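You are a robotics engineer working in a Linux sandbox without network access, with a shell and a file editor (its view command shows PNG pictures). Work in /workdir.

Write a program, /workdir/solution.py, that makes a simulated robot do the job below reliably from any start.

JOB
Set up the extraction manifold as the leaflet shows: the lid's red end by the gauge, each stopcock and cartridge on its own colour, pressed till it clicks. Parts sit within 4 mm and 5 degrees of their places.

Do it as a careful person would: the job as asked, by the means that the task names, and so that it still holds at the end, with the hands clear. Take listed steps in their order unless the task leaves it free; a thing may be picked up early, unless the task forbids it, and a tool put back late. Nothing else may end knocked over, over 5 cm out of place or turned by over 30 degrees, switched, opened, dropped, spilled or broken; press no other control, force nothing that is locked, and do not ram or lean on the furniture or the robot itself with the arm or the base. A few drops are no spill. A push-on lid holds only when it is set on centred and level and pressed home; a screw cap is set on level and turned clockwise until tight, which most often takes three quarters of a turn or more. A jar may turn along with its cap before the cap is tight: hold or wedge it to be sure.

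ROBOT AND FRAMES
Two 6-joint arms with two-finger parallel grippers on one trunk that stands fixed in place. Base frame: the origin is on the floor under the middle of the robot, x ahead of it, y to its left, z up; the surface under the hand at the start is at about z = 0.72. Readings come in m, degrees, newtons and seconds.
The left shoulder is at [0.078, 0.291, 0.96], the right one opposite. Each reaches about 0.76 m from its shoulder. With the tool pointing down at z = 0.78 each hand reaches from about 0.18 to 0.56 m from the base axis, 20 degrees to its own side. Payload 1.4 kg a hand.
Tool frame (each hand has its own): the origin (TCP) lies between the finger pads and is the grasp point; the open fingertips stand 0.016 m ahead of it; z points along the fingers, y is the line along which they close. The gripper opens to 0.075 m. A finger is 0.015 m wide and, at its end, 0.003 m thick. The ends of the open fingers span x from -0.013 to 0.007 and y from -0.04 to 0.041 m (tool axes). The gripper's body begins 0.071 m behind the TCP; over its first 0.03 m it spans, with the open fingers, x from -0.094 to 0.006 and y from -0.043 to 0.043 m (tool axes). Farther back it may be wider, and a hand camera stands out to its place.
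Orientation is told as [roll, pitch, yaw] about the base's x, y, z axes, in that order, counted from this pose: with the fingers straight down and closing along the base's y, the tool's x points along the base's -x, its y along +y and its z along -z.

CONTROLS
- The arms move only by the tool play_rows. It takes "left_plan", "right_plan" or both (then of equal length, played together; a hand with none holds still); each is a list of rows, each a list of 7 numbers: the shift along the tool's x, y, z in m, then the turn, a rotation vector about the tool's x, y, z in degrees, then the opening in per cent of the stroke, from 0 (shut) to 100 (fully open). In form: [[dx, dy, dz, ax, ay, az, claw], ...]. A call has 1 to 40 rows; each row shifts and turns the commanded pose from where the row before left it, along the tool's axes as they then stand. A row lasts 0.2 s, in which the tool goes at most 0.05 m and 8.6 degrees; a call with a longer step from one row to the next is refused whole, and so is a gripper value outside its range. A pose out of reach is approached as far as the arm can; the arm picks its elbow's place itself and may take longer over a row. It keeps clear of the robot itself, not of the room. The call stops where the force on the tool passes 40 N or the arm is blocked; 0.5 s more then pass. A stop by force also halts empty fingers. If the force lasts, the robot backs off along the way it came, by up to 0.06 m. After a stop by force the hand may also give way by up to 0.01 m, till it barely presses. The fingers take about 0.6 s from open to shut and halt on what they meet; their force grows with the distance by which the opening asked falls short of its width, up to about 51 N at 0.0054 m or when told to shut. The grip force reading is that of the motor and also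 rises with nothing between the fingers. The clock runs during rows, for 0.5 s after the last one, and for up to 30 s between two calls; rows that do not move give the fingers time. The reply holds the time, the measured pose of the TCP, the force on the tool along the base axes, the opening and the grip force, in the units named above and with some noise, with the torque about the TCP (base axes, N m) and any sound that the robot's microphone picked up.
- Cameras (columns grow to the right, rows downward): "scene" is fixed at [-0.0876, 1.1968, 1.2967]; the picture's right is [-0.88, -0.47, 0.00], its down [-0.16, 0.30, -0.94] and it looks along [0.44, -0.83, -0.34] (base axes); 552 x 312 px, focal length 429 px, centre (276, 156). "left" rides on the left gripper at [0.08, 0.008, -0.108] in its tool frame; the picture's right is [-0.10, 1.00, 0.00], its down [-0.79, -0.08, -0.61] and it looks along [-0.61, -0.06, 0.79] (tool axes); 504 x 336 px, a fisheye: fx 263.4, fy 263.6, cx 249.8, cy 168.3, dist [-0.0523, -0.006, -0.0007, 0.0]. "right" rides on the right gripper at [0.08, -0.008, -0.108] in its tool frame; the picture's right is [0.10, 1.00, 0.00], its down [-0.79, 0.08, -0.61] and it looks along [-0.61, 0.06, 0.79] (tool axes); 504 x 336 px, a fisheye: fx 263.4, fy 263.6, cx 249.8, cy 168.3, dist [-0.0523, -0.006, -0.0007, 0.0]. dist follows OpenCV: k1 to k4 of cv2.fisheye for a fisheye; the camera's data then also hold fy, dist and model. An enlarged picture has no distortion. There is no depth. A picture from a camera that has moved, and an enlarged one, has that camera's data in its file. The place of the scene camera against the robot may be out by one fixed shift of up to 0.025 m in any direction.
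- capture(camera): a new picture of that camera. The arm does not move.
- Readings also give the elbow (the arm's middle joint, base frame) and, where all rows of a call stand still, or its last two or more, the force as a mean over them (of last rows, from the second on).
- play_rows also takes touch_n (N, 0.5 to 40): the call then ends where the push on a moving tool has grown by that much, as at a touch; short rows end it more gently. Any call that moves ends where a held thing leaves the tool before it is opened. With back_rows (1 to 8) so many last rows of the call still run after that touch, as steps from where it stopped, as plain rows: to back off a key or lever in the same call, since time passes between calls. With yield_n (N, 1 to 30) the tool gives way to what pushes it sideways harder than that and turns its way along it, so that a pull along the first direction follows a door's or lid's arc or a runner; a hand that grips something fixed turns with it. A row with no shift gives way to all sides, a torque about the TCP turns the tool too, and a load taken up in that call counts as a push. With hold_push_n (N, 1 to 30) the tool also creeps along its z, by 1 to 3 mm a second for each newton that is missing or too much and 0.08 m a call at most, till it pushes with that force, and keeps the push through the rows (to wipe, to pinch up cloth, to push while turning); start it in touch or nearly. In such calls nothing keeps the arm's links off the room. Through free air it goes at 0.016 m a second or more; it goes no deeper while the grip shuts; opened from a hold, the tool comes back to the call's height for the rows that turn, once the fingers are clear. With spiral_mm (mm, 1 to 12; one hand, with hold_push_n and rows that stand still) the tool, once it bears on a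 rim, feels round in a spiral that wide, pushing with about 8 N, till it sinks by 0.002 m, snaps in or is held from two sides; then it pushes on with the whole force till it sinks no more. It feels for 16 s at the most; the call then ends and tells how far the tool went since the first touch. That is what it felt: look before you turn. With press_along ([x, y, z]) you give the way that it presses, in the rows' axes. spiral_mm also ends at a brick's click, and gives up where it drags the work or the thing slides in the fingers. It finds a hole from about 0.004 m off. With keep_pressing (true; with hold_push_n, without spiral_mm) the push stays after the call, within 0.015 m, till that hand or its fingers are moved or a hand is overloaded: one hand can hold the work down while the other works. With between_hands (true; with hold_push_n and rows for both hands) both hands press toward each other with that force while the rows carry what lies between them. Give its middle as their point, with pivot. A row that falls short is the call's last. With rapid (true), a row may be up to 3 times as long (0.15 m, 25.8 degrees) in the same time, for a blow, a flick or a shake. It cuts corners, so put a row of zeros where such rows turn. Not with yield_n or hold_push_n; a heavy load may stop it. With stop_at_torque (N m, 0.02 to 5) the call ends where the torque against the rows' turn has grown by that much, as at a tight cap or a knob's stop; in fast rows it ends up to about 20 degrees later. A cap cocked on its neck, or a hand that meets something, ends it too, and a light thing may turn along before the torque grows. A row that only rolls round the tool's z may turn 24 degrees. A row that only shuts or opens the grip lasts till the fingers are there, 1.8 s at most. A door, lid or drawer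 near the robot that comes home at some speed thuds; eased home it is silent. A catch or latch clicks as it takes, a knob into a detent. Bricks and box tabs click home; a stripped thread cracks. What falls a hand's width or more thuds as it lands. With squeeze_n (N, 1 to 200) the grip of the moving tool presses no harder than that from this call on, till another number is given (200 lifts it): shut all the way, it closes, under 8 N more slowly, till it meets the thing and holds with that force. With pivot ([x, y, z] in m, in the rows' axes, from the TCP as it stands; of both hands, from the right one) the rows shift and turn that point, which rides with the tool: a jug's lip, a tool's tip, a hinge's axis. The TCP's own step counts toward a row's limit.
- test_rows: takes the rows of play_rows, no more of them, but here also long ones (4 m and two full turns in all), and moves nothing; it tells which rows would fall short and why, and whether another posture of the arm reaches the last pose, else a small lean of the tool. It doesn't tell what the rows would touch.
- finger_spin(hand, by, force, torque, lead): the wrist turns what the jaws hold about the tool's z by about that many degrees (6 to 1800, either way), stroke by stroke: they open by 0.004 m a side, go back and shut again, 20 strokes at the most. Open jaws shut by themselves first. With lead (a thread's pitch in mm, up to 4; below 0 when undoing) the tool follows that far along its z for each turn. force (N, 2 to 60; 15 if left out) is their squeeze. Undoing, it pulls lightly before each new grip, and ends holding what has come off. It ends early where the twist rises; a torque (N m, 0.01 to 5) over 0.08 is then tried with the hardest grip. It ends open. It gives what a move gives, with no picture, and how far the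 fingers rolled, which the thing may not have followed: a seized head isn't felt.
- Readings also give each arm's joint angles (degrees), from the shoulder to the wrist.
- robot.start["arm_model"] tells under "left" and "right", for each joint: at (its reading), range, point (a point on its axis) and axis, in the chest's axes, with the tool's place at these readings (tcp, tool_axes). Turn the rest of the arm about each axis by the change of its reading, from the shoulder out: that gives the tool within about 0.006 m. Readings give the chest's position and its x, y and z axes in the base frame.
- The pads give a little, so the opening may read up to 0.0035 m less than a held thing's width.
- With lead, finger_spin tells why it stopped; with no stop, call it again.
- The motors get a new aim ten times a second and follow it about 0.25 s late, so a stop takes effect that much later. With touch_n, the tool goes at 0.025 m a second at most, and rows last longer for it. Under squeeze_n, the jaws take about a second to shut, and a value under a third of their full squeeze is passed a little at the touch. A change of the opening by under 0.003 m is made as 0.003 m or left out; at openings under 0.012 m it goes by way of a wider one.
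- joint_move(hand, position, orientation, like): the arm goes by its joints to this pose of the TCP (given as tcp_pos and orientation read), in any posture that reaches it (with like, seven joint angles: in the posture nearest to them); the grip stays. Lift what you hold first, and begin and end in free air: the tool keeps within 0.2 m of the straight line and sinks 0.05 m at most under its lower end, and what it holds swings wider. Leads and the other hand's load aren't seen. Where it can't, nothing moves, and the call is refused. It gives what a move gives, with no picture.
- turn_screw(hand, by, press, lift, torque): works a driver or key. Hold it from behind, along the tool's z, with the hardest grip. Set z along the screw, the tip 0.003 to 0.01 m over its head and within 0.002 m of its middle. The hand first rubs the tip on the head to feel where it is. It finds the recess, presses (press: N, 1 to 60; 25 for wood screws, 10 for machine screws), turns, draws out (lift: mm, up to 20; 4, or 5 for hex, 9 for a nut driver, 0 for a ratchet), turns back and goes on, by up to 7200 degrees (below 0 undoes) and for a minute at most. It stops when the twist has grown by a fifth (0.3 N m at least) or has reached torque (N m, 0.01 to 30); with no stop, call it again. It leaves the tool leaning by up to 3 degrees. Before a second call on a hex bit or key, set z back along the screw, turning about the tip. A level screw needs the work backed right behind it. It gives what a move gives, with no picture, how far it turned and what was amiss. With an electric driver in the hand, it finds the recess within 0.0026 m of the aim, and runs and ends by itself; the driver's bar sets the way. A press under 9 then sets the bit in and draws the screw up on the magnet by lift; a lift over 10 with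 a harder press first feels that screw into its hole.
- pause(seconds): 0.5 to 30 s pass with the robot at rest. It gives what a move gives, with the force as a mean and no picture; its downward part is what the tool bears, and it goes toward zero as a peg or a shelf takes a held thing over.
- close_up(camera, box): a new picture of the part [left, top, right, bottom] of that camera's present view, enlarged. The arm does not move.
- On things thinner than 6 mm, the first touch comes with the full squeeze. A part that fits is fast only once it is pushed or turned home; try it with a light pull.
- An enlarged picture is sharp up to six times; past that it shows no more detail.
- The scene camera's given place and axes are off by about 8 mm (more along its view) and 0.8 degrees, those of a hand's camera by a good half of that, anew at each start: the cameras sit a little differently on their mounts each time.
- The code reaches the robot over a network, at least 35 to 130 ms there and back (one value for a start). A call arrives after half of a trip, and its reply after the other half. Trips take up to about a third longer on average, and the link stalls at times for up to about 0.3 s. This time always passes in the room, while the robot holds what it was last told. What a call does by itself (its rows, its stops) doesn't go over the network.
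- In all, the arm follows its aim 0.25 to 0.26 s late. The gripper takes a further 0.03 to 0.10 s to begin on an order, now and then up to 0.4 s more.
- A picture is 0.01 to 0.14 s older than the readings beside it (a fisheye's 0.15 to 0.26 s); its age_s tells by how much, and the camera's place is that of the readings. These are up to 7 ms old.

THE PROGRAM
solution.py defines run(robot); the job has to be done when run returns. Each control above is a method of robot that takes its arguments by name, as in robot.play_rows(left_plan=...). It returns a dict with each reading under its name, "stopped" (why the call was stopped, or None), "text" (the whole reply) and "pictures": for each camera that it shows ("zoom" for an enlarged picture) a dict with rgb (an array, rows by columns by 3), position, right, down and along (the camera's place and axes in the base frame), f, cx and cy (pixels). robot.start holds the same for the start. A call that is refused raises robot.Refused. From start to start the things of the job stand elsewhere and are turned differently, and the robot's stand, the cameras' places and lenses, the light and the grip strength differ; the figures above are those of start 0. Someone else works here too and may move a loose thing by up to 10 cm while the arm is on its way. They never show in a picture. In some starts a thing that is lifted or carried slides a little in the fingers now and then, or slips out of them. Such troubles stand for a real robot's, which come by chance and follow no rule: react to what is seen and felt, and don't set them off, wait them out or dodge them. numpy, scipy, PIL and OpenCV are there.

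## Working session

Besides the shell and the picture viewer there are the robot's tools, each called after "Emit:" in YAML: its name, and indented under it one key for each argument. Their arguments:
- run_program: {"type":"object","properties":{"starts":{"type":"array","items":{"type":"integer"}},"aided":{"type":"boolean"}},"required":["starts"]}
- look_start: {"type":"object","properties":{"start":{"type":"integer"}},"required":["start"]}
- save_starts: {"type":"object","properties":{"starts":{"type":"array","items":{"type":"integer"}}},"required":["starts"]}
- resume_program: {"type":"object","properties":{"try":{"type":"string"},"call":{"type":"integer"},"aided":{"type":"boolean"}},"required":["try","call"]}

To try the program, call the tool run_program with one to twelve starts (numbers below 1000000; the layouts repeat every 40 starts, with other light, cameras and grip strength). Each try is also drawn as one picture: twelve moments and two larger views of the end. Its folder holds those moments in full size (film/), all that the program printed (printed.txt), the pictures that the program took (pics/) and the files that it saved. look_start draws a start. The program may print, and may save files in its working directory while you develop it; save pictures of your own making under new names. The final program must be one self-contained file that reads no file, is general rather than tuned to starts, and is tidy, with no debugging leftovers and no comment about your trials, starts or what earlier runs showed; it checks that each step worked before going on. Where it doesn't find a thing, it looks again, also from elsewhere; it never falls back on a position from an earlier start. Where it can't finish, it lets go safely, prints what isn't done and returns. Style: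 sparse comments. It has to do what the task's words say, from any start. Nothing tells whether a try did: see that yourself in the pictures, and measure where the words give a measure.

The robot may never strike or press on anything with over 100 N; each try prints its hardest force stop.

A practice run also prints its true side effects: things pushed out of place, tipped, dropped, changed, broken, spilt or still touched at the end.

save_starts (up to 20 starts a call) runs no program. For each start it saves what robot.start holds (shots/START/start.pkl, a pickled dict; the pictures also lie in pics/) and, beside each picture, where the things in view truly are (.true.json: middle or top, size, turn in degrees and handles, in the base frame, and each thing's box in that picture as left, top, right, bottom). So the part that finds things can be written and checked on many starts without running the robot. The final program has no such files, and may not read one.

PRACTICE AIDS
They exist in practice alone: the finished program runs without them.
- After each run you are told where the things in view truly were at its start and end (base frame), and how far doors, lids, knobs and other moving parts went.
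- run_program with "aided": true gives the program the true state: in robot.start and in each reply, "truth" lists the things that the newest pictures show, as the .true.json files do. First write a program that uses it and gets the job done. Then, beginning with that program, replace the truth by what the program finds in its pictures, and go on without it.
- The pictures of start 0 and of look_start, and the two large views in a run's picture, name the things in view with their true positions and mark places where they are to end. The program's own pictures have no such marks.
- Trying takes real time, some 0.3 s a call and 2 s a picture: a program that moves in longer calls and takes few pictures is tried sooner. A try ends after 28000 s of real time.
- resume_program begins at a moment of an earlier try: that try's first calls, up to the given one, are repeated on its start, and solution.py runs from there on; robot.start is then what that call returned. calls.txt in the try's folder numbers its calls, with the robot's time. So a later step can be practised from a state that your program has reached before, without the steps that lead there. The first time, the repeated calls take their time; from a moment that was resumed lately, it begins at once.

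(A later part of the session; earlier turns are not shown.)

```bash
cd /workdir; cat src/70_bench.py src/72_eyes.py src/75_hands.py src/80_job.py
```

```text
# ---------------------------------------------------------------- what the robot knows of the bench

SURVEY = np.array([
    (57, 48, 48, 80, 122, 31), (50, 20, 100, 45, 115, -10), (57, -10, 141, 19, 134, -69), (45, 25, 96, 60, 130, -107),
    (23, 18, 92, 54, 99, -104), (5, 0, 100, 72, 88, -15), (-29, -25, 145, 39, 60, 106), (-28, 6, 116, 37, 61, 108),
    (-41, 19, 99, 55, 55, 70), (-50, 0, 105, 68, 70, 0)]) * DEG
PARKED = np.array([-50, -22, 112, 75, 90, 0]) * DEG
PARTS = ("stopcock", "cartridge")


class Bench:
    def __init__(self, robot):
        self.robot = robot
        self.arms = [Arm(robot, side) for side in SIDES]
        self.things, self.posts = [], []

    def the(self, kind, colour=UNKNOWN):
        return next((t for t in self.things if t.kind == kind and t.colour == colour), None)

    def others(self, *these):
        return [t for t in self.things if t not in these and not t.lost]

    def space(self, *without, arm=None):
        """All that is in the way but these things; given an arm, the other arm too."""
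        return Space([BODY] + [t.hull for t in self.others(*without)] + self.posts + (arm_solids(self.other(arm)) if arm else []))

    def other(self, arm):
        return self.arms[arm is self.arms[0]]

    # -- pictures

    def view(self, picture, arm):
        other = self.other(arm)
        centres, radii = arm_spheres(other, other.q[None], other.gap)
        return View(picture, arm, (centres[0], radii + 0.001))

    def picture(self, arm):
        return self.view(self.robot.capture(camera=arm.side)["pictures"][arm.side], arm)

    def zoom(self, arm, points, margin):
        """An enlarged picture of these points and a margin round them."""
        local = apply(inv(arm.tool @ arm.mount), points)
        pixels = arm.lens.project(local)
        low, high = pixels.min(0), pixels.max(0)
        size = max((high - low).max() + 2 * margin * arm.lens.f[0] / norm(local).mean(), 84)
        if size > 260:
            return self.picture(arm)
        corner = np.clip((low + high - size) / 2, 0, arm.lens.size - size - 1)
        box = [int(v) for v in (*corner, *(corner + size))]
        return self.view(self.robot.close_up(camera=arm.side, box=box)["pictures"]["zoom"], arm)

    # -- the first look round

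    def survey(self):
        views = [View(self.robot.start["pictures"][arm.side], arm) for arm in self.arms]
        for arm in self.arms:
            start = {name: self.robot.start[f"{arm.side}_{name}"] for name in ("tcp_pos", "orientation")}
            arm.read(self.robot.joint_move(hand=arm.side, position=start["tcp_pos"], orientation=start["orientation"]))
            arm.aim_pose = read_pose(self.robot.start, arm.side)
            arm.aim = ik(arm.side, arm.aim_pose)[0]
        for goals in zip(SURVEY, SURVEY[::-1]):
            before = [arm.motor for arm in self.arms]
            play({arm: arm.rows(arm.aims_for(arm.joint_path(q) + [q] * 2)) for arm, q in zip(self.arms, goals)})
            for arm, motor in zip(self.arms, before):
                arm.learn((arm.motor - motor) * arm.way > 0.5 * DEG)
                views.append(self.picture(arm))
        self.interpret(views)

    def interpret(self, views):
        marks = calibrate(self.arms, views)
        for arm in self.arms:
            arm.cast = bench_cast([v for v in views if v.arm is arm])
        overhead = Overhead(views, BENCH)
        for kind in SIGNS:
            found = find_big(kind, overhead, self.things)
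            if found and found.quality > 0.3:
                self.things.append(found.thing)
        for colour in range(6):
            fits = find_lying(PARTS, colour, overhead, self.things)
            for kind in PARTS:
                if self.the(kind + " rack"):
                    fits += find_standing(kind, colour, overhead, self.the(kind + " rack"), self.things)
                best = max((f for f in fits if f.thing.kind == kind and f.thing.centre[0] < 0.7), key=lambda f: f.quality, default=None)
                if best and best.quality > 0.35:
                    self.things.append(best.thing)
        self.level(views, marks)
        rack = self.the("vial rack")
        self.things += [Thing("vial", rack.pose @ flat(x, 0, SEAT["vial"], 0), depth=SUNK["vial"]) for x in row(0.04) if rack]
        known = self.space()
        foreign = (known.clearance(marks[:, None], np.zeros(1), 0.03) > 0.025) & (marks[:, 2] > TABLE + 0.012)
        self.posts = posts_under(marks[foreign & (marks[:, 0] > 0.24) & (marks[:, 0] < 0.95) & (abs(marks[:, 1]) < 0.9) & (marks[:, 2] < 1.05)])

    def level(self, views, marks):
        """Turns the robot's frame so that what rests on the bench rests at its height."""
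        feet = [t.at() for t in self.things if t.kind in SIGNS]
        for part in (t for t in self.things if t.axis[2] < 0.5):
            loose = spread_matrix((0.005, 0.01, 0.01), (0.3, 0.01, 0.6), frame_along(part.axis, EZ))
            part.pose = fit(part, best_views(part, views, 8), self.others(part), loose, 0.003).thing.pose
            feet += [part.at(LYING[part.kind][0]) - LYING[part.kind][1] * EZ] * 2
        middle = np.array([0.45, 0, TABLE])
        feet = np.array(feet).reshape(-1, 3) - middle
        X = np.c_[feet[:, :2], np.ones(len(feet))]
        by_x, by_y, height = np.linalg.solve(X.T @ X + np.diag([0.01, 0.01, 0.1]), X.T @ feet[:, 2])
        change = shifted(turned(np.eye(4), (-by_y, by_x, 0), middle), -height * EZ)
        marks[:] = apply(change, marks)
        for arm in self.arms:
            arm.base = change @ arm.base
        for thing in self.things:
            thing.pose = rested(replace(thing, pose=change @ thing.pose))


def rested(thing):
    """The nearest pose in which the thing rests on the bench or stands in its rack."""
    if thing.kind in LYING and thing.axis[2] < 0.7:
        x, y, _ = thing.at(LYING[thing.kind][0])
        roll = yaw_of(frame_along(thing.axis, EZ).T @ thing.pose[:3, :3])
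        return laid(thing.kind, thing.colour, x, y, math.atan2(thing.axis[1], thing.axis[0]), roll, TABLE).pose
    return flat(*thing.centre[:2], TABLE + SEAT.get(thing.kind, 0), yaw_of(thing.pose))
# ---------------------------------------------------------------- moving the arms, and looking again

GOOD = {"tank": 0.3, "carrier": 0.5, "lid": 0.5, "vial": 0.35, "stopcock": 0.42, "cartridge": 0.42}
LOOKOUTS = np.array([(x, y, TABLE) for x in (0.35, 0.57) for y in (-0.46, -0.22, 0.02, 0.26, 0.5)])


class Missing(Failed):
    def __init__(self, thing):
        super().__init__(f"the {thing.kind} is not where it was")
        thing.lost = True


def resting(thing):
    return on_bench(thing) if thing.kind not in LYING else upright(thing) if thing.axis[2] > 0.7 else lying(thing)


def rolls(thing):
    """The thing at each turn about its axis that looks different."""
    return [replace(thing, pose=thing.pose @ spin) for spin in SPINS[::6 if thing.kind == "stopcock" else TURNS]]


class Eyes(Bench):
    def travel(self, arm, goal, gap=None):
        """Takes the arm through free air to these joint angles."""
        other, load = self.other(arm), load_of(arm)
        widest = max(arm.gap, gap or 0)
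        straight = arm_spheres(arm, np.linspace(arm.q, goal, 12), widest, load)
        if not other.held and span(other.q, PARKED) > 0.03 and Space(arm_solids(other)).clearance(*straight, 0.03).min() < 0.025:
            self.park(other)
        path = []
        for q in clear_path(arm, goal, self.space(arm.held, arm=arm), widest, load):
            if not path or span(path[-1], q) > 0:
                path += arm.joint_path(q, path[-1] if path else None, 0.8) + [q]
        note("travel", arm.side, len(path), goal / DEG)
        aims, before = arm.aims_for(path + [goal]), arm.motor
        rows = arm.rows(aims[:len(aims) // 2])
        if gap:
            arm.set_gap(gap)
        if play({arm: rows + arm.rows(aims[len(aims) // 2:])}):
            raise Failed("the arm was stopped on its way")
        if not arm.weight:
            arm.learn((arm.motor - before) * arm.way > 0.5 * DEG)
        note("arrived", (arm.q - goal) / DEG)

    def park(self, arm):
        self.travel(arm, PARKED)

    def watch(self, arms, point, worth):
        """Takes one of these empty hands to the worthiest place from which its camera sees the point."""
        choices = []
        for arm in arms:
            other, camera = self.other(arm), arm.tool @ arm.mount
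            q, eyes = vantages(arm, point)
            if unit(apply(inv(camera), point)) @ (0, -0.3, 0.95) > 0.95:
                q, eyes = np.r_[q, [arm.q]], np.r_[eyes, [camera[:3, 3]]]
            score = worth(eyes - point) - 0.3 * span(q, arm.q) + 0.15 * (span(q, arm.q) == 0)
            centres, radii = arm_spheres(other, other.q[None], other.gap)
            order = np.argsort(-score)
            order = order[in_sight(eyes[order], point, centres[0], radii + 0.006)][:200]
            if len(order):
                spheres = arm_spheres(arm, q[order], STROKE)
                free = (self.space(other.held, arm=arm).clearance(*spheres, 0.04) > 0.035) & (headroom(*spheres) > 0.12)
                choices += [(score[k], arm, q[k]) for k in order[free][:1]]
        if not choices:
            return None
        score, arm, q = max(choices, key=lambda choice: choice[0])
        note("watch", arm.side, score)
        if span(q, arm.q) > 0:
            self.travel(arm, q, STROKE)
        return arm

    def refit(self, thing, views, prior, reach, label):
        """The best fit of the thing, whatever its turn about its axis."""
        found = max((fit(g, views, self.others(thing), prior, reach) for g in rolls(thing)), key=lambda f: f.quality)
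        note_fit(label, [thing], [found], views, self.others(thing))
        return found

    def spot(self, arm, thing):
        """Checks a resting thing's pose from where the hand is."""
        views = [self.zoom(arm, thing.corners, 0.012)]
        for reach in 0.003, 0.008:
            found = self.refit(thing, views, resting(thing), reach, "spot")
            if found.quality > GOOD[thing.kind]:
                thing.pose = found.thing.pose
                return
        raise Missing(thing)

    def search(self, thing):
        """Looks for a lost thing: where it last was, then all over the bench."""
        last = thing.centre * (1, 1, 0) + TABLE * EZ
        for point in [last, *sorted(LOOKOUTS, key=lambda p: norm(p - last))]:
            views = []
            for angle in np.array([0, 120, 240]) * DEG:
                aside = heading(angle + math.atan2(point[1], point[0]))
                arm = self.watch(self.arms, point + 0.05 * aside, lambda way: -norm(way - 0.1 * aside - 0.3 * EZ) * 6)
                if arm:
                    views.append(self.picture(arm))
            half = 0.15 + EXTENT[thing.kind][0] / 2
            found = views and self.recognise(thing, Overhead(views, (point[:2] - half, point[:2] + half)))
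            note_fit("search", [thing], [found or Fit(thing, 0, 0, np.eye(6))], views, self.others(thing))
            if found and found.quality > GOOD[thing.kind]:
                thing.pose, thing.depth, thing.lost = found.thing.pose, found.thing.depth, False
                return
        raise Failed(f"the {thing.kind} is nowhere to be seen")

    def recognise(self, thing, overhead):
        others = self.others(thing)
        if thing.kind in SIGNS:
            return find_big(thing.kind, overhead, [t for t in others if t.kind in SIGNS])
        fits = find_lying([thing.kind], thing.colour, overhead, others)
        fits += find_standing(thing.kind, thing.colour, overhead, self.the(thing.kind + " rack"), others)
        return max((f for f in fits if all(norm(t.centre - f.thing.centre) > 0.01 for t in others)), key=lambda f: f.quality, default=None)
# ---------------------------------------------------------------- picking and putting

SQUEEZE = {"carrier": 200, "lid": 200, "vial": 200, "stopcock": 200, "cartridge": 200}
WEIGHT = {"carrier": 2.8, "lid": 2.7}


def in_hand(arm, loose=1.0):
    """A held thing lies midway between the pads, and may have slid or swung along them."""
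    prior = spread_matrix((0.003 * loose, 0.0005, 0.003 * loose), (0.02, 0.08 * loose, 0.02), arm.tool[:3, :3])
    if arm.held.kind == "stopcock":
        spin = np.outer(*[np.r_[0, 0, 0, arm.held.axis]] * 2)
        prior = (np.eye(6) - spin) @ prior @ (np.eye(6) - spin) + spin / 0.2 ** 2
    lever = np.eye(6)
    lever[:3, 3:] = -skew(arm.tool[:3, 3] + 0.008 * arm.tool[:3, 2] - arm.held.centre)
    return lever.T @ prior @ lever


def nearly_known(thing):
    return spread_matrix((0.002, 0.002, 0.001), (0.004, 0.004, 0.01))


class Hands(Eyes):
    def check_hold(self, arm):
        thing = arm.held
        views = [self.zoom(arm, thing.corners, 0.008)]
        for reach in 0.003, 0.008:
            found = self.refit(thing, views, in_hand(arm), reach, "hold")
            if found.quality > GOOD[thing.kind]:
                arm.hold(thing, found.thing.pose)
                return

    def pick(self, thing, plan):
        """Takes the thing by the grip that plan() gives once it has been seen from close by."""
        seen_by = None
        for _ in range(4):
            leg = plan()
            if not leg:
                raise Failed(f"no grip for the {thing.kind}")
            arm, goal = leg.arm, thing.pose @ leg.grasp
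            note("leg", arm.side, leg.cost, tilt_of(leg.grasp) / DEG, 1000 * leg.grasp[:3, 3], leg.grasp[2, 1], leg.width, leg.station.pose[:3, 3])
            gaps = opening(thing.kind, leg.width, thing.axis[2] > 0.7) + np.arange(0, 0.011, 0.002)
            room = self.space(thing).clearance(*arm_spheres(arm, np.tile(arm.ik(goal)[0], (len(gaps), 1)), gaps))
            gap = gaps[np.minimum(room, (gaps - gaps[0]) / 2 + 0.001).argmax()]
            heights = np.array([0.05, 0.04, 0.03, 0.02] if thing.kind in LYING else [0.07, 0.05, 0.035, 0.02])
            above, slack = reachable(arm, shifted(goal, heights[:, None] * EZ))
            hover = above[np.argmax(slack > -2 * DEG)]
            fresh = seen_by is arm and span(arm.q, hover) < 0.1
            if not fresh or span(arm.q, hover) > 0.02:
                self.travel(arm, hover, gap + 0.008)
            if fresh:
                break
            self.spot(arm, thing)
            seen_by = arm
        else:
            raise Failed(f"no steady grip for the {thing.kind}")
        arm.set_gap(gap)
        ready, pads = shifted(goal, 0.02 * EZ), (0, 0, 0.01)
        arm.glide(ready)
        arm.settle(ready, pads, 0.0015)
        arm.glide(goal, 0.006)
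        arm.settle(goal, pads, 0.0015, 2)
        arm.grip(0, 6, squeeze_n=SQUEEZE[thing.kind])
        note("shut", arm.gap, arm.reply[arm.side + "_gripper_force"], 1000 * apply(inv(goal), arm.tool[:3, 3]))
        place = arm.tool @ inv(leg.hold)
        slid = np.outer(arm.tool[:3, 1], arm.tool[:3, 1])
        arm.width, arm.weight = leg.width, WEIGHT.get(thing.kind, 0.0)
        arm.hold(thing, shifted(place, (np.eye(3) - slid) @ (goal[:3, 3] - arm.tool[:3, 3])))
        arm.glide(shifted(goal, (thing.depth + 0.018) * EZ), 0.006)
        note_weight(arm)
        self.check_hold(arm)
        return leg

    def best_seat(self, arm, stations):
        """The station, turned if it may be, that suits the grip best."""
        thing, options = arm.held, []
        space = self.space(thing)
        for station in stations:
            spins = SPINS if thing.kind in LYING and station.free_turn else SPINS[:1]
            costs = visit_costs(arm, thing.kind, Grips(arm.grasp[None], np.array([arm.width]), 0, 0, spins), station, space)[0]
            options.append((costs.min() + station.cost, replace(station, local=station.local @ spins[costs.argmin()])))
        cost, station = min(options, key=lambda option: option[0])
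        note("seat", cost, yaw_of(station.local) / DEG, station.drop)
        if not np.isfinite(cost):
            raise Failed(f"the {thing.kind} can't be put there with this grip")
        return station

    def sight(self, arm, station, helper):
        """Measures the held thing and what it goes into in the same pictures."""
        thing, host = arm.held, station.host
        points = np.r_[thing.corners, [apply(station.pose, station.depth * EZ)]]
        views = [self.zoom(a, points, 0.012) for a in (helper, arm) if a]
        fits = fit_all([thing, host], [in_hand(arm), nearly_known(host)], views, self.others(thing, host), 0.003, 0.005)
        note_fit("sight", [thing, host], fits, views, self.others(thing, host))
        if fits[0].quality > 0.3:
            arm.hold(thing, fits[0].thing.pose)
        if fits[1].quality > 0.3:
            host.pose = fits[1].thing.pose

    def put(self, arm, stations):
        thing = arm.held
        station = self.best_seat(arm, stations)
        self.travel(arm, arm.ik(arm.tool_for(station, station.lift))[0])
        helper = None
        if station.host:
            mouth = apply(station.pose, station.depth * EZ)
            own = unit(((arm.tool @ arm.mount)[:3, 3] - mouth) * (1, 1, 0))
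            helper = self.watch([self.other(arm)], mouth + 0.015 * EZ, lambda way: abs(cross(unit(way), own)[:, 2]) - 1.5 * norm(way) - 2 * abs(unit(way)[:, 2] - 0.55))
            self.sight(arm, station, helper)
        self.insert(arm, station, helper)
        self.release(arm, station)

    def insert(self, arm, station, helper):
        thing = arm.held

        def miss():
            return thing.at() - station.pose[:3, 3]

        for attempt in range(4):
            ready = station.depth + 0.005
            arm.glide(arm.tool_for(station, ready), 0.005)
            arm.settle(arm.tool_for(station, ready), arm.tip, 0.0007)
            if station.depth:
                self.sight(arm, station, helper)
                note("miss", 1000 * miss(), rotvec(thing.pose[:3, :3] @ station.pose[:3, :3].T) / DEG)
                arm.settle(arm.tool_for(station, ready), arm.tip, 0.0007)
            arm.glide(arm.tool_for(station, max(station.depth - 0.007, -0.002)), 0.003, free=False)
            note("entered", attempt, 1000 * (miss() - station.depth * EZ), arm.force)
            if not station.depth or miss()[2] < station.depth - 0.003:
                break
            self.sight(arm, station, helper)
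            note("blocked", 1000 * (miss() - station.depth * EZ))
        else:
            raise Failed(f"the {thing.kind} did not go in")
        if station.depth > 0.012:
            arm.glide(arm.tool_for(station, 0.004), 0.006, free=False)
            note("down", 1000 * miss(), arm.force)
        if not station.drop:
            for force in (0, 6, 12, 18, 24, 30) if station.clicks else (0, 4):
                arm.press(arm.tool_for(station, -0.001), -force * EZ, arm.tip, 3)
                note("press", force, 1000 * miss(), arm.force)
                if "click" in arm.reply["text"].lower():
                    break
            arm.weight = 0.0
            arm.press(arm.tool_for(station, 0), 0 * EZ, arm.tip, 3)
            note("eased", 1000 * miss(), arm.force)

    def release(self, arm, station):
        thing = arm.held
        gap = opening(thing.kind, arm.width, station.upright) + 0.002
        arm.held, arm.weight = None, 0.0
        thing.pose, thing.depth = shifted(station.pose, -station.drop * EZ), station.depth + station.drop
        arm.grip(gap, 4)
        arm.glide(shifted(arm.tool, max(station.lift, 0.03) * EZ), 0.008, free=False)
        found = self.refit(thing, [self.zoom(arm, thing.corners, 0.015)], resting(thing), 0.003, "after")
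        if found.quality > GOOD[thing.kind] and thing.kind not in LYING:
            thing.pose = found.thing.pose

    def recover(self):
        """After a mishap: hands that have lost their load open and rise."""
        for arm in self.arms:
            if arm.held and arm.gap < arm.width - 0.005 or arm.held and "left the tool" in arm.reply["text"]:
                arm.held.lost, arm.held, arm.weight = True, None, 0.0
                arm.grip(0.04, 4)
# ---------------------------------------------------------------- the job

FLOOR = 0.009


class Job(Hands):
    def move(self, thing, goals, relays):
        for _ in range(7):
            try:
                if thing.lost:
                    self.search(thing)
                leg = self.pick(thing, lambda: route(thing, goals, relays, self.arms, self.space(thing)))
                self.put(leg.arm, goals if leg.station in goals else [leg.station])
                if leg.station in goals:
                    note_checkpoint(self, thing.kind)
                    return
            except (Dropped, Missing) as trouble:
                note("TROUBLE", trouble, thing.centre)
                self.recover()
        raise Failed("too many tries")

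    def spots(self, thing):
        return free_spots(thing, self.space(thing), 36)

    def put_carrier(self):
        tank, carrier = self.the("tank"), self.the("carrier")
        goals = [Station(tank, flat(0, 0, FLOOR + drop, yaw), 0.118 - FLOOR - drop, 100 * drop, drop=drop)
                 for drop in (0, 0.01, 0.02, 0.03) for yaw in (0, math.pi)]
        self.move(carrier, goals, lambda: self.spots(carrier))

    def put_vials(self, count=6):
        carrier = self.the("carrier")
        goals = [Station(carrier, flat(x, 0, 0.004, 0), 0.063) for x in row(0.035)]
        for vial, goal in list(zip([t for t in self.things if t.kind == "vial"], goals))[:count]:
            note("== vial")
            self.move(vial, [goal], lambda: self.spots(vial))

    def put_lid(self):
        tank, lid = self.the("tank"), self.the("lid")
        rim = [Station(tank, flat(x, 0, 0.118, yaw * DEG), 0, 0.5) for x in (-0.05, 0, 0.05) for yaw in range(0, 360, 15) if 25 < yaw % 180 < 155]
        self.move(lid, [Station(tank, flat(0, 0, 0.109, 0), 0.009)], lambda: rim + self.spots(lid))

    def put_part(self, kind, colour):
        note("==", kind, colour)
        part, rack = self.the(kind, colour), self.the(kind + " rack")
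        if kind == "stopcock":
            goal = Station(self.the("lid"), flat(row(0.035)[colour], 0, 0.023, 0), 0.009, free_turn=False, clicks=True)
        else:
            goal = Station(self.the("stopcock", colour), flat(0, 0, 0.032, 0), 0.009, clicks=True)

        def relays():
            holes = [Station(rack, flat(x, 0, SEAT[kind], -yaw_of(rack.pose)), SUNK[kind], 1) for x in row(0.04)]
            return [h for h in holes if all(norm(t.at() - h.pose[:3, 3]) > 0.012 for t in self.others(part))] + self.spots(part)
        self.move(part, [goal], relays)
```

```bash
cd /workdir; cat src/90_dev.py exp/a.py build.py dev.py mock.py
```

```text
import pickle, time, traceback, glob, sys
np.set_printoptions(precision=2, suppress=True, linewidth=200)
DEV = dict(n=0, t=0.0, keys=None, calls=0, aims=None, log=None, last=[])


def note(*a):
    line = " ".join([f"[{DEV['t']:.0f}]"] + [f"{x:.4g}" if isinstance(x, (float, np.floating)) else str(x) for x in a])
    DEV['last'] = DEV['last'][-1:] + [line]
    print(line, file=DEV['log'] or sys.stdout, flush=True)


def note_aims(arm, aims):
    DEV['aims'] = dict(aim0=arm.aim, motor0=arm.motor, aims=np.array(aims), who=sys._getframe(2).f_code.co_name)


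def note_reply(r, plans):
    DEV['t'] = r['time_s']
    if DEV['keys'] is None:
        DEV['keys'] = {l.split(':')[0] for l in r['text'].splitlines()} | {s + '_mean force' for s in SIDES}
    for l in r['text'].splitlines():
        if l.split(':')[0] not in DEV['keys']:
            note("SAYS", l)
    with open("moves.pkl", "ab") as f:
        for arm in plans:
            pickle.dump(dict(DEV['aims'] or {}, t=DEV['t'], side=arm.side, aim=arm.aim, motor=arm.motor, way=arm.way, weight=arm.weight, force=arm.force,
                             lead=arm.lead(arm.motor, arm.way), held=arm.held and arm.held.kind, stopped=r['stopped']), f)
    DEV['aims'] = None


def note_weight(arm):
    J = arm.jacobian(arm.motor)[2] / STIFFNESS
    miss = arm.aim - arm.motor - arm.lead(arm.motor, arm.way)
    note("weight", arm.weight + J @ miss / (J @ J), miss / DEG, arm.force)


def overlay(view, things, others, im=None):
    im = view.rgb.copy()
    things = things if isinstance(things, list) else [things]
    for thing in things:
        o = Outline(thing, view, others + [t for t in things if t is not thing], 0.002)
        if len(o.k):
            for p, s in zip(o.pixels, o.misses(thing.pose, 0, 2 + 0.00015 * o.scale)[1]):
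                cv2.circle(im, np.round(p * 8).astype(int), 7, (0, 255, 255) if s > 0.3 else (255, 0, 255), -1, cv2.LINE_AA, 3)
    return im


def note_shifts(shifts):
    DEV['shifts'] = shifts.copy()


def note_fit(label, things, fits, views, others):
    DEV['n'] += 1
    n = DEV['n']
    shifts = DEV['shifts'] if label == "sight" else np.zeros((len(views), 2))
    for thing, found in zip(things, fits):
        new = found.thing
        note(f"fit{n}", label, thing.kind, f"q{found.quality:.2f} n{found.count}", 1000 * (new.centre - thing.centre),
             rotvec(new.pose[:3, :3] @ thing.pose[:3, :3].T) / DEG, "sd", 1000 * np.sqrt(np.diag(found.cov)[:3]),
             *(["shift", shifts[0] / views[0].lens.f[0] * 1000] if len(views) == 2 and thing is things[0] else []))
    data = []
    for i, v in enumerate(views):
        v.lens.centre = v.lens.centre + shifts[i]
        cv2.imwrite(f"f{n:03d}_{label}{i}.jpg", overlay(v, [f.thing for f in fits], others)[..., ::-1], [1, 85])
        v.lens.centre = v.lens.centre - shifts[i]
        data.append(dict(png=cv2.imencode(".png", v.rgb, [16, 1])[1], lens=vars(v.lens).copy(), side=v.arm.side, motor=v.motor, way=v.way, gap=v.gap, other_arm=v.other_arm,
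                         q=v.q, tool=v.tool, pose=v.pose, mount=v.arm.mount, cast=v.arm.cast, base=v.arm.base, offset=v.arm.offset))
    with open("fits.pkl", "ab") as f:
        pickle.dump(dict(n=n, label=label, thing=[vars(t) for t in things], found=[f.thing.pose for f in fits], q=[f.quality for f in fits],
                         views=data, others=[vars(t) for t in others]), f)


class Counted:
    def __init__(self, robot):
        self.robot, self.start, self.Refused = robot, robot.start, robot.Refused

    def __getattr__(self, name):
        def call(**k):
            DEV['calls'] += 1
            r = getattr(self.robot, name)(**k)
            DEV['stamp'] = r.get('time_s', DEV.get('stamp'))
            return r
        return call


def note_checkpoint(job, label):
    r = job.robot.pause(seconds=0.5)
    for a in job.arms:
        a.read(r)
    state = dict(things=[vars(t) for t in job.things], posts=[astuple(p) for p in job.posts], time=r['time_s'], calls=DEV['calls'],
                 arms=[{k: vars(v) if k == 'lens' else job.things.index(v) if k == 'held' and v else v for k, v in vars(a).items() if k not in ('robot', 'reply')} for a in job.arms],
                 extra={k: v for k, v in vars(job).items() if k not in ('things', 'posts', 'arms', 'robot')})
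    pickle.dump(state, open(f"cp_{r['time_s']:.1f}.pkl", "wb"))
    note("CHECKPOINT", label, "call", DEV['calls'])


def restore(robot):
    s = sorted(glob.glob(f"/workdir/runs/*_start{start_number()}*/cp_{robot.start['time_s']:.1f}.pkl"))[-1]
    state = pickle.load(open(s, "rb"))
    job = Job.__new__(Job)
    job.__dict__.update(state['extra'])
    job.robot, job.things, job.posts, job.arms = robot, [Thing(**t) for t in state['things']], [Solids(*p) for p in state['posts']], []
    for d in state['arms']:
        a = Arm.__new__(Arm)
        a.__dict__.update(d, robot=robot, lens=Lens.__new__(Lens), held=None if d['held'] is None else job.things[d['held']])
        a.lens.__dict__.update(d['lens'])
        a.read(robot.start)
        job.arms.append(a)
    DEV['calls'] = state['calls']
    return job


def start_number():
    import re
    return int(re.search(r"start(\d+)", os.getcwd()).group(1))


def dev_run(robot, steps):
    DEV['log'] = open("log.txt", "w")
    robot = Counted(robot)
    try:
        if robot.start['time_s'] > 1:
            job = restore(robot)
        else:
            job = Job(robot)
            job.survey()
            note("things", len(job.things))
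            note_checkpoint(job, "survey")
        steps(job)
    except Exception as e:
        traceback.print_exc(file=DEV['log'])
        print("EXC", repr(e), "after", DEV['last'][-1][:100])
    note("cpu", time.process_time())
def run(robot):
    s = start_number()
    def steps(job):
        if s in (0, 2):
            job.put_carrier()
            job.put_vials(2)
        job.put_lid()
        for c in (3, 4, 5):
            part = job.the("stopcock", c)
            if part.axis[2] > 0.7:
                job.put_part("stopcock", c)
                job.put_part("cartridge", c)
    dev_run(robot, steps)
import sys,glob,re
files=sorted(glob.glob('/workdir/src/[0-8]*.py'))
src='\n\n'.join(open(f).read().rstrip('\n')+'\n' for f in files)
if sys.argv[1]=='final':
    src=re.sub(r'(?m)^\s*note(_\w+)?\(.*\)\n','',src)
else:
    src+='\n\n'+open('/workdir/src/90_dev.py').read()+'\n\n'+open(f'/workdir/exp/{sys.argv[1]}.py').read()
compile(src,'solution.py','exec'); open('/workdir/solution.py','w').write(src); print(len(src.splitlines()),'lines')
import sys,glob,pickle,types,time,json
import numpy as np
np.set_printoptions(precision=3,suppress=True,linewidth=200)
def load(files=None):
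    src=''.join(open(f).read()+'\n\n' for f in files or sorted(glob.glob('/workdir/src/[0-9]*.py')))
    open('/tmp/sol_dev.py','w').write(src)
    sys.path.insert(0,'/tmp'); import sol_dev; return sol_dev
S=load(); globals().update({k:v for k,v in vars(S).items() if not k.startswith('__')})
from mont import mont
def survey(s,run='009'):
    log,start=pickle.load(open(f'/workdir/runs/{run}_start{s}/survey.pkl','rb'))
    robot=types.SimpleNamespace(start=start)
    A={sd:Arm(robot,sd) for sd in SIDES}
    V=[View(start['pictures'][sd],A[sd]) for sd in SIDES]
    for l in log:
        a=A[l['side']]; a.motor,a.way,a.gap=l['motor'],l['way'],l['gap']; V.append(View(l['pic'],a))
    return A,V
def show(ims,name,cols=2,scale=1.0): mont([np.ascontiguousarray(i[...,::-1]) if i.ndim==3 else cv2.cvtColor(i,cv2.COLOR_GRAY2BGR) for i in ims],f'/workdir/v/{name}.png',cols,scale)
def calibrated(s,run='009',extra=None):
    A,V=survey(s,run)
    Z=[]
    if extra:
        for l in pickle.load(open(f'/workdir/runs/{extra}_start{s}/log.pkl','rb')):
            a=A[l['side']]; a.read(l['r']); a.way=np.sign(l['qc']-a.motor)*0.7
            Z+=[View(z,a) for z in l['zooms']]; 
            V.append(View(l['pic'],a)); V[-1].zooms=Z[len(Z)-len(l['zooms']):]
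    pts=calibrate(list(A.values()),V)
    for v in V:
        for z in getattr(v,'zooms',[]): z.place(v.q-v.motor-v.arm.wind(v.motor,v.way))
    for a in A.values(): a.cast=bench_cast([v for v in V if v.arm is a])
    return (A,V,pts,Z) if extra else (A,V,pts)
def draw(view,things,others=(),scale=1,crop=None,reach=.002):
    im=cv2.resize(view.rgb,None,fx=scale,fy=scale,interpolation=cv2.INTER_CUBIC); allp=[]
    m=cv2.resize(view.mask,None,fx=scale,fy=scale,interpolation=cv2.INTER_NEAREST); cv2.drawContours(im,cv2.findContours(m,1,1)[0],-1,(0,120,255),1)
    for t in things:
        o=Outline(t,view,[x for x in list(others)+list(things) if x is not t],reach)
        if not len(o.k): continue
        miss,sc,P=o.misses(t.pose,0,2+.00015*o.scale); allp.append(o.pixels)
        for p,s in zip(o.pixels,sc):
            cv2.circle(im,np.round(((p+.5)*scale-.5)*8).astype(int),6,(0,255,255) if s>.3 else (255,0,255),-1,cv2.LINE_AA,3)
    if crop:
        if not allp: return None
        p=np.concatenate(allp)*scale; c=(p.min(0)+p.max(0))/2
        im=cv2.getRectSubPix(im,(crop,crop),tuple(np.round(c)))
    return im
def ortho(v,T,w,h,res):
    X,Y=np.meshgrid(np.arange(-w,w,res),np.arange(h,-h,-res)); return sample(v.rgb,v.project(apply(T,np.stack([X,Y,0*X],-1))))
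def bench(s,fresh=False):
    import os
    f=f'/tmp/bench{s}.pkl'
    A,V=survey(s); B=Bench.__new__(Bench); B.robot=None; B.arms=list(A.values()); B.things=[]; B.posts=[]
    if fresh or not os.path.exists(f):
        B.interpret(V); pickle.dump(([(t.kind,t.pose,t.colour,t.depth) for t in B.things],B.posts,[(a.offset,a.mount,a.base,a.cast) for a in B.arms]),open(f,'wb'))
    th,B.posts,ar=pickle.load(open(f,'rb')); B.things=[Thing(*t) for t in th]
    for a,x in zip(B.arms,ar): a.offset,a.mount,a.base,a.cast=x
    for v in V: v.place()
    B.views=V
    return B
def fits(run):
    out={}
    with open(f'/workdir/runs/{run}/fits.pkl','rb') as f:
        while True:
            try: d=pickle.load(f)
            except EOFError: return out
            out[d['n']]=d
def case(d):
    V=[]
    for w in d['views']:
        v=View.__new__(View); v.rgb=cv2.imdecode(w['png'],1); v.lens=Lens.__new__(Lens); v.lens.__dict__.update(w['lens'])
        a=v.arm=Arm.__new__(Arm); a.__dict__.update({k:w[k] for k in('side','mount','cast','base','offset')})
        v.__dict__.update({k:w[k] for k in('motor','way','gap','q','tool','pose')}); v.eye=v.pose[:3,3]; v.other_arm=w.get('other_arm',(np.zeros((0,3)),np.zeros(0))); V.append(v)
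    mk=lambda t:Thing(**{k:x for k,x in t.items() if k in Thing.__dataclass_fields__})
    th=d['thing']
    return ([mk(t) for t in th] if isinstance(th,list) else mk(th)),V,[mk(t) for t in d['others']]
# kinematic stand-in for the robot: checks logic and planning only
from dev import *
import sol_dev as M
class Robot:
    def __init__(s,job):
        s.job=job; s.T={a.side:a.aim_pose.copy() for a in job.arms}; s.t=0; s.pics=0; s.calls=0; s.gap={k:.075 for k in SIDES}; s.width=None
    def reply(s):
        r={'stopped':None,'text':'click','time_s':s.t}
        for a in s.job.arms:
            q,_=ik(a.side,s.T[a.side]); q=q-a.lead(q,a.way); k=a.side
            r[k+'_joint angles']=np.insert(q,2,0)/DEG; r[k+'_tcp_pos']=fk(k,q)[:3,3]; r[k+'_finger_gap']=s.gap[k]; r[k+'_ft_force']=np.zeros(3); r[k+'_gripper_force']=0; r[k+'_ft_torque']=np.zeros(3)
        return r
    def play_rows(s,left_plan=None,right_plan=None,**k):
        for side,p in(('left',left_plan),('right',right_plan)):
            if p:
                assert len(p)<=40
                for r in p:
                    assert norm(r[:3])<=.05 and norm(r[3:6])<=8.6
                    s.T[side]=s.T[side]@pose(rot(np.array(r[3:6])*DEG),r[:3])
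                s.gap[side]=p[-1][6]*.00075 or s.width; n=len(p)
        s.t+=.2*n+.5; s.calls+=1; return s.reply()
def job_for(s,quiet=True):
    B=bench(s); J=Job.__new__(Job); J.__dict__.update(B.__dict__)
    for a,q in zip(J.arms,(SURVEY[-1],SURVEY[0])): a.motor=q.copy(); a.resync(); a.gap=.075
    R=J.robot=Robot(J)
    for a in J.arms: a.robot=R
    def zoom(arm,*a): R.pics+=1; return types.SimpleNamespace(lens=types.SimpleNamespace(centre=0))
    J.zoom=zoom
    M.fit_all=lambda things,*a,**k: [Fit(replace(t),.8,100,np.eye(6)) for t in things]; M.note_fit=M.note_checkpoint=lambda *a:None
    M.note_reply=lambda r,p:M.DEV.update(t=r['time_s']); M.note_weight=lambda a:None
    orig=route
    def rt(*a,**k):
        leg=orig(*a,**k)
        if leg: R.width=leg.width
        return leg
    M.route=rt
    if quiet: M.note=lambda *a:None
    return J
if __name__=='__main__':
    J=job_for(int(sys.argv[1]),False)
    J.put_carrier(); J.put_vials(1); J.put_lid(); J.put_part('stopcock',3); J.put_part('cartridge',3); print(J.robot.pics,J.robot.calls,time.process_time())
```

```bash
cd /workdir; ls runs | tail -12; cut -c1-190 runs/011_start0/log.txt | head -150
```

```text
009_start6
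009_start7
009_start8
009_start9
010_start0
010_start2
010_start6
010_start7
011_start0
011_start10
011_start2
011_start7
[40] things 24
[40] CHECKPOINT survey call 33
[40] leg left 1.134 20 [-5.41  0.   71.92] 0 0.032 [0.52 0.14 0.73]
[40] travel left 15 [ -4.11  48.09  63.61  65.45 109.59  77.99]
[57] arrived [ 0.27  0.32 -0.17 -0.4  -0.15 -0.17]
[57] fit1 spot carrier q0.79 n236 [-0.97  0.84 -0.37] [ 0.01 -0.06  0.1 ] sd [0.15 0.51 0.58]
[57] leg left 0.9439 20 [-5.41  0.   71.92] 0 0.032 [0.52 0.14 0.73]
[62] settle 2 [-0.59  0.56  0.55] [-0.16 -0.36  0.52 -0.36 -0.23 -0.14]
[63] settle 0 [-0.85  0.62  0.51] [-0.06 -0.26  0.37 -0.13  0.05  0.04]
[65] shut 0.0318 51 [-0.76  0.51 -0.02]
[67] weight 2.113 [ 0.07  0.21  0.24 -0.04  0.02 -0.08] [-0.84  0.49 -5.09]
[67] fit2 hold carrier q0.78 n218 [-0.31 -1.24 -0.89] [ 0.01 -0.29 -0.59] sd [0.12 0.4  0.27]
[67] seat 0.3037 0 0
[67] travel right 30 [-50. -22. 112.  75.  90.   0.]
[74] arrived [ 0.13 -0.17 -0.06  0.17 -0.16 -0.09]
[74] travel left 25 [19.33 43.42 57.1  61.95 96.71 19.61]
[80] arrived [-0.01  0.02 -0.64  0.34 -0.11 -0.07]
[80] watch right -0.02329
[80] travel right 36 [ 27.56  18.6   92.73  29.98  63.13 -97.62]
[88] arrived [ 0.23 -0.23  0.42 -0.31  0.04  0.16]
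[88] fit3 sight carrier q0.80 n1068 [-0.13  0.12  0.06] [0.15 0.04 0.13] sd [0.27 0.11 0.24] shift [-5.58  3.42]
[88] fit3 sight tank q0.41 n149 [-0.33  1.1  -2.62] [-0.07  0.03  0.05] sd [0.38 0.29 0.56]
[94] settle 2 [0.56 0.14 0.34] [-0.07 -0.24  0.36 -0.36 -0.04  0.1 ]
[94] fit4 sight carrier q0.78 n1087 [-0.31 -0.07 -0.43] [ 0.11  0.47 -0.07] sd [0.26 0.11 0.24] shift [2.07 5.9 ]
[94] fit4 sight tank q0.45 n205 [ 0.41 -0.08 -1.12] [ 0.26  0.07 -0.03] sd [0.34 0.16 0.3 ]
[94] miss [ -0.37  -0.02 115.03] [-0.3   0.19  0.11]
[99] settle 2 [ 0.26 -0.03 -0.31] [-0.05  0.08 -0.07 -0.01 -0.13 -0.12]
[100] entered 0 [ 4.37 -0.65  0.61] [ 8.54 -3.08  0.54]
[100] fit5 sight carrier q0.75 n1105 [ 0.22 -0.04 -0.01] [ 0.03 -0.13 -0.04] sd [0.26 0.11 0.24] shift [5.99 3.58]
[100] fit5 sight tank q0.42 n198 [ 1.   -0.35  0.67] [ 0.03  0.09 -0.04] sd [0.41 0.16 0.28]
[100] blocked [ 3.74 -0.35 -0.07]
[106] settle 2 [ 1.86 -0.55  2.2 ] [ 0.01 -0.09 -0.27 -0.05  0.04 -0.01]
[106] fit6 sight carrier q0.73 n1092 [-0.2  -0.07 -0.26] [ 0.15  0.2  -0.06] sd [0.26 0.11 0.25] shift [7.73 3.14]
[106] fit6 sight tank q0.41 n198 [-0.06 -0.33 -0.17] [ 0.04 -0.01  0.19] sd [0.4  0.16 0.29]
[106] miss [  1.6   -0.23 116.11] [ 0.01 -0.19 -0.25]
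[108] settle 1 [-0.22 -0.62 -0.18] [ 0.04 -0.14  0.29 -0.25 -0.13 -0.19]
[110] entered 1 [ 1.2  -0.59 -4.76] [ 1.67 -0.49  0.24]
[114] down [ 0.91 -0.97  8.01] [ 0.43 -0.11  0.46]
[116] press 0 [ 1.31 -0.44  2.96] [ 0.49 -0.01  0.43]
[117] press 4 [ 0.   -0.24  0.67] [ 1.45 -0.34  5.6 ]
[119] eased [ 0.75 -0.21  1.23] [-8.02  3.08  0.62]
[126] fit7 after carrier q0.88 n443 [ 0.69 -0.45  2.42] [-0.07 -0.04  0.46] sd [0.36 0.07 0.52]
[126] CHECKPOINT carrier call 75
[126] == vial
[126] leg left 0.1836 -0 [ 0.84  2.03 93.  ] 0 0.016 [0.43 0.14 0.73]
[126] travel left 11 [  9.67  20.53 106.5   54.16  89.7   -1.53]
[130] arrived [ 0.21  0.08 -0.06  0.16  0.06  0.17]
[130] fit8 spot vial q0.61 n331 [0.66 0.12 0.34] [ 0.13  0.37 18.83] sd [0.46 0.16 0.95]
[130] leg left 0.07734 -0 [ 1.34  1.75 93.  ] 0 0.016 [0.43 0.14 0.73]
[132] settle 0 [-0.15 -0.87  0.42] [ 0.07  0.12 -0.25  0.31 -0.14  0.1 ]
[134] settle 0 [-0.19  0.42  0.69] [-0.03 -0.08 -0.06  0.19  0.04 -0.1 ]
[136] shut 0.0146 51.1 [ 0.33  0.44 -0.61]
[138] weight -0.2937 [ 0.05  0.16 -0.07 -0.02 -0.19  0.07] [-0.77 -0.46 -2.84]
[138] fit9 hold vial q0.50 n272 [-0.61  0.26  1.37] [-0.65 -1.81  0.03] sd [0.3 0.1 0.6]
[138] seat 0.08806 142.5 0
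[138] travel left 14 [18.85 44.63 60.97 77.49 88.9  35.17]
[142] arrived [-0.07 -0.02  0.07  0.03 -0.25  0.04]
[142] watch right 0.2172
[142] travel right 6 [  25.6    16.98  103.24   29.61   53.22 -113.87]
[144] arrived [ 0.11  0.13 -0.04  0.31  0.08  0.22]
[144] fit10 sight vial q0.54 n409 [-0.12  0.03 -0.12] [ 0.03  0.33 -0.04] sd [0.18 0.07 0.29] shift [-0.4 -2.9]
[144] fit10 sight carrier q0.92 n412 [-0.23  0.18 -1.15] [-0.08 -0.04 -0.23] sd [0.24 0.06 0.32]
[150] settle 2 [1.24 0.2  0.43] [-0.01  0.12 -0.33  0.1   0.11 -0.03]
[150] fit11 sight vial q0.50 n387 [0.04 0.04 0.31] [ 0.11 -0.34 -0.03] sd [0.17 0.07 0.3 ] shift [ 0.99 -2.9 ]
[150] fit11 sight carrier q0.89 n395 [ 0.23  0.37 -0.31] [0.04 0.15 0.25] sd [0.24 0.07 0.32]
[150] miss [ 1.39  0.33 68.81] [ 0.14 -0.63 -0.3 ]
[154] settle 2 [-0.3  -0.33  0.33] [-0.03 -0.07  0.06 -0.01 -0.16 -0.17]
[156] entered 0 [ 0.49  0.42 -7.6 ] [ 0.08 -0.55  2.14]
[159] down [-0.67  2.03  4.38] [0.82 0.01 3.15]
[161] press 0 [-0.43  1.8   4.18] [ 4.16 -0.28  7.03]
[162] press 4 [-0.45  1.66  3.62] [ 4.67 -0.84 11.01]
[164] eased [-0.8   1.42  3.97] [1.61 0.49 7.19]
[170] fit12 after vial q0.33 n279 [-0.13  1.36  0.08] [-1.78  0.64 26.09] sd [0.66 0.36 0.99]
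[170] CHECKPOINT vial call 104
[170] == vial
[170] leg left 0.254 15 [ 1.56  5.83 92.11] 0 0.016 [0.47 0.14 0.73]
[170] travel left 10 [  1.99   4.15 125.95  36.13  89.43  -1.62]
[174] arrived [-0.04 -0.03 -0.09  0.37  0.26  0.16]
[174] fit13 spot vial q0.71 n291 [-0.33  0.39  0.43] [ 0.13  0.36 29.24] sd [0.63 0.12 0.89]
[174] leg left 0.08176 15 [ 3.67  4.79 92.11] 0 0.016 [0.47 0.14 0.73]
[177] settle 1 [-1.    0.78 -0.6 ] [-0.08  0.1   0.02  0.15  0.14  0.12]
[179] settle 0 [-0.83  0.13  0.45] [-0.09 -0.18  0.09  0.15 -0.16 -0.17]
[181] shut 0.0147 50.6 [ 0.96  0.24 -0.5 ]
[184] weight 0.01343 [ 0.08 -0.04  0.23 -0.27 -0.22 -0.11] [-0.47  0.62 -3.42]
[184] fit14 hold vial q0.67 n237 [ 0.88 -0.12 -0.34] [-0.58 -1.79  0.07] sd [0.41 0.07 0.44]
[184] seat 0.02747 105 0
[184] travel left 16 [20.96 36.77 73.   58.38 90.15 -0.27]
[188] arrived [ 0.07  0.09 -0.24  0.28 -0.08 -0.19]
[188] watch right 0.2706
[188] fit15 sight vial q0.56 n380 [-1.82  0.91  0.96] [0.49 1.11 0.05] sd [0.27 0.14 0.27] shift [-2.14 -5.52]
[188] fit15 sight carrier q0.75 n761 [ 1.82  0.76 -0.58] [-0.11 -0.27 -0.59] sd [0.38 0.07 0.35]
[194] settle 2 [-1.35  1.12 -2.14] [-0.07  0.    0.47 -0.24  0.    0.  ]
[194] fit16 sight vial q0.51 n360 [-0.25  0.16 -0.11] [0.35 0.4  0.  ] sd [0.3  0.15 0.28] shift [-1.18 -3.87]
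[194] fit16 sight carrier q0.79 n622 [-0.21 -0.04  0.19] [ 0.05 -0.13 -0.15] sd [0.37 0.08 0.34]
[194] miss [-1.77  1.44 65.68] [0.38 0.74 0.22]
[197] settle 2 [-0.14  0.17 -0.2 ] [-0.08  0.07 -0.08  0.08 -0.14 -0.13]
[199] entered 0 [ 0.21 -0.01  2.52] [ 2.89 -1.04  9.72]
[199] fit17 sight vial q0.52 n351 [ 0.2  -0.13  0.1 ] [-0.23 -0.45 -0.02] sd [0.31 0.15 0.29] shift [-3.99 -6.29]
[199] fit17 sight carrier q0.79 n629 [-0.65 -0.48 -0.59] [ 0.05 -0.05 -0.08] sd [0.36 0.08 0.34]
[199] blocked [1.4  0.05 3.27]
[204] settle 2 [0.8  0.77 1.5 ] [-0.1  -0.03 -0.29  0.25  0.11  0.22]
[204] fit18 sight vial q0.54 n358 [ 0.25 -0.07 -0.12] [-0.04 -0.1  -0.02] sd [0.3  0.15 0.27] shift [-1.51 -5.45]
[204] fit18 sight carrier q0.77 n634 [ 0.36 -0.14  0.92] [-0.06 -0.52  0.16] sd [0.36 0.08 0.34]
[204] miss [ 0.5   0.98 68.93] [0.04 0.34 0.16]
[208] settle 2 [-0.5  -0.3  -0.53] [ 0.01  0.11 -0.07  0.09 -0.09 -0.01]
[210] entered 1 [ 0.26 -0.06  2.58] [ 1.65 -0.35  8.42]
[210] fit19 sight vial q0.53 n356 [ 0.1  -0.07 -0.11] [-0.02  0.03  0.  ] sd [0.31 0.16 0.26] shift [-2.26 -4.07]
[210] fit19 sight carrier q0.77 n639 [-1.27  0.23 -0.73] [ 0.04 -0.04 -0.07] sd [0.32 0.08 0.33]
[210] blocked [ 1.58 -0.45  3.23]
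[215] settle 2 [-0.55  0.27 -0.19] [-0.05 -0.04  0.11  0.01 -0.06  0.02]
[215] fit20 sight vial q0.50 n364 [-0.1   0.09 -0.11] [0.21 0.29 0.04] sd [0.29 0.15 0.28] shift [-2.25 -6.16]
[215] fit20 sight carrier q0.77 n635 [ 0.99 -0.38  0.61] [-0.03 -0.06 -0.01] sd [0.34 0.08 0.33]
[215] miss [-1.91  0.92 67.15] [0.2  0.44 0.1 ]
[217] settle 1 [ 0.11  0.34 -0.12] [ 0.01 -0.37  0.65 -0.56  0.14  0.18]
[219] entered 2 [ 0.99 -0.32  2.3 ] [ 0.27 -0.31  7.17]
[219] fit21 sight vial q0.54 n357 [ 0.15 -0.1   0.18] [-0.22 -0.46 -0.01] sd [0.3  0.15 0.25] shift [-2.11 -4.43]
[219] fit21 sight carrier q0.78 n632 [-1.07  0.43 -0.69] [-0.02  0.17  0.27] sd [0.32 0.08 0.32]
[219] blocked [ 2.66 -0.76  3.04]
[224] settle 2 [0.61 0.75 1.56] [ 0.    0.   -0.36  0.35  0.21  0.02]
[224] fit22 sight vial q0.52 n364 [ 0.05 -0.   -0.15] [0.06 0.15 0.02] sd [0.32 0.15 0.27] shift [-0.37 -5.59]
[224] fit22 sight carrier q0.78 n633 [ 1.98 -0.09  0.79] [-0.01  0.01 -0.04] sd [0.37 0.08 0.33]
[224] miss [-1.44  0.85 68.61] [0.26 0.06 0.14]
[228] settle 2 [-1.37 -0.62 -0.1 ] [ 0.11  0.08 -0.13  0.29 -0.02  0.15]
[230] entered 3 [-0.34 -0.4   2.32] [ 2.68 -1.96  9.25]
[230] fit23 sight vial q0.53 n355 [-0.13  0.08  0.2 ] [-0.   -0.1  -0.02] sd [0.29 0.15 0.27] shift [-0.26 -4.31]
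[230] fit23 sight carrier q0.78 n635 [-0.48  0.73 -1.03] [ 0.04  0.53 -0.07] sd [0.35 0.08 0.33]
[230] blocked [ 0.36 -1.14  3.06]
Traceback (most recent call last):
  File "solution.py", line 2114, in dev_run
    steps(job)
    ~~~~~^^^^^
  File "solution.py", line 2126, in steps
    job.put_vials(2)
    ~~~~~~~~~~~~~^^^
  File "solution.py", line 1966, in put_vials
    self.move(vial, [goal], lambda: self.spots(vial))
    ~~~~~~~~~^^^^^^^^^^^^^^^^^^^^^^^^^^^^^^^^^^^^^^^^
  File "solution.py", line 1943, in move
    self.put(leg.arm, goals if leg.station in goals else [leg.station])
    ~~~~~~~~^^^^^^^^^^^^^^^^^^^^^^^^^^^^^^^^^^^^^^^^^^^^^^^^^^^^^^^^^^^
  File "solution.py", line 1874, in put
    self.insert(arm, station, helper)
    ~~~~~~~~~~~^^^^^^^^^^^^^^^^^^^^^^
  File "solution.py", line 1898, in insert
    raise Failed(f"the {thing.kind} did not go in")
<run_path>.Failed: the vial did not go in
[230] cpu 17.2
```

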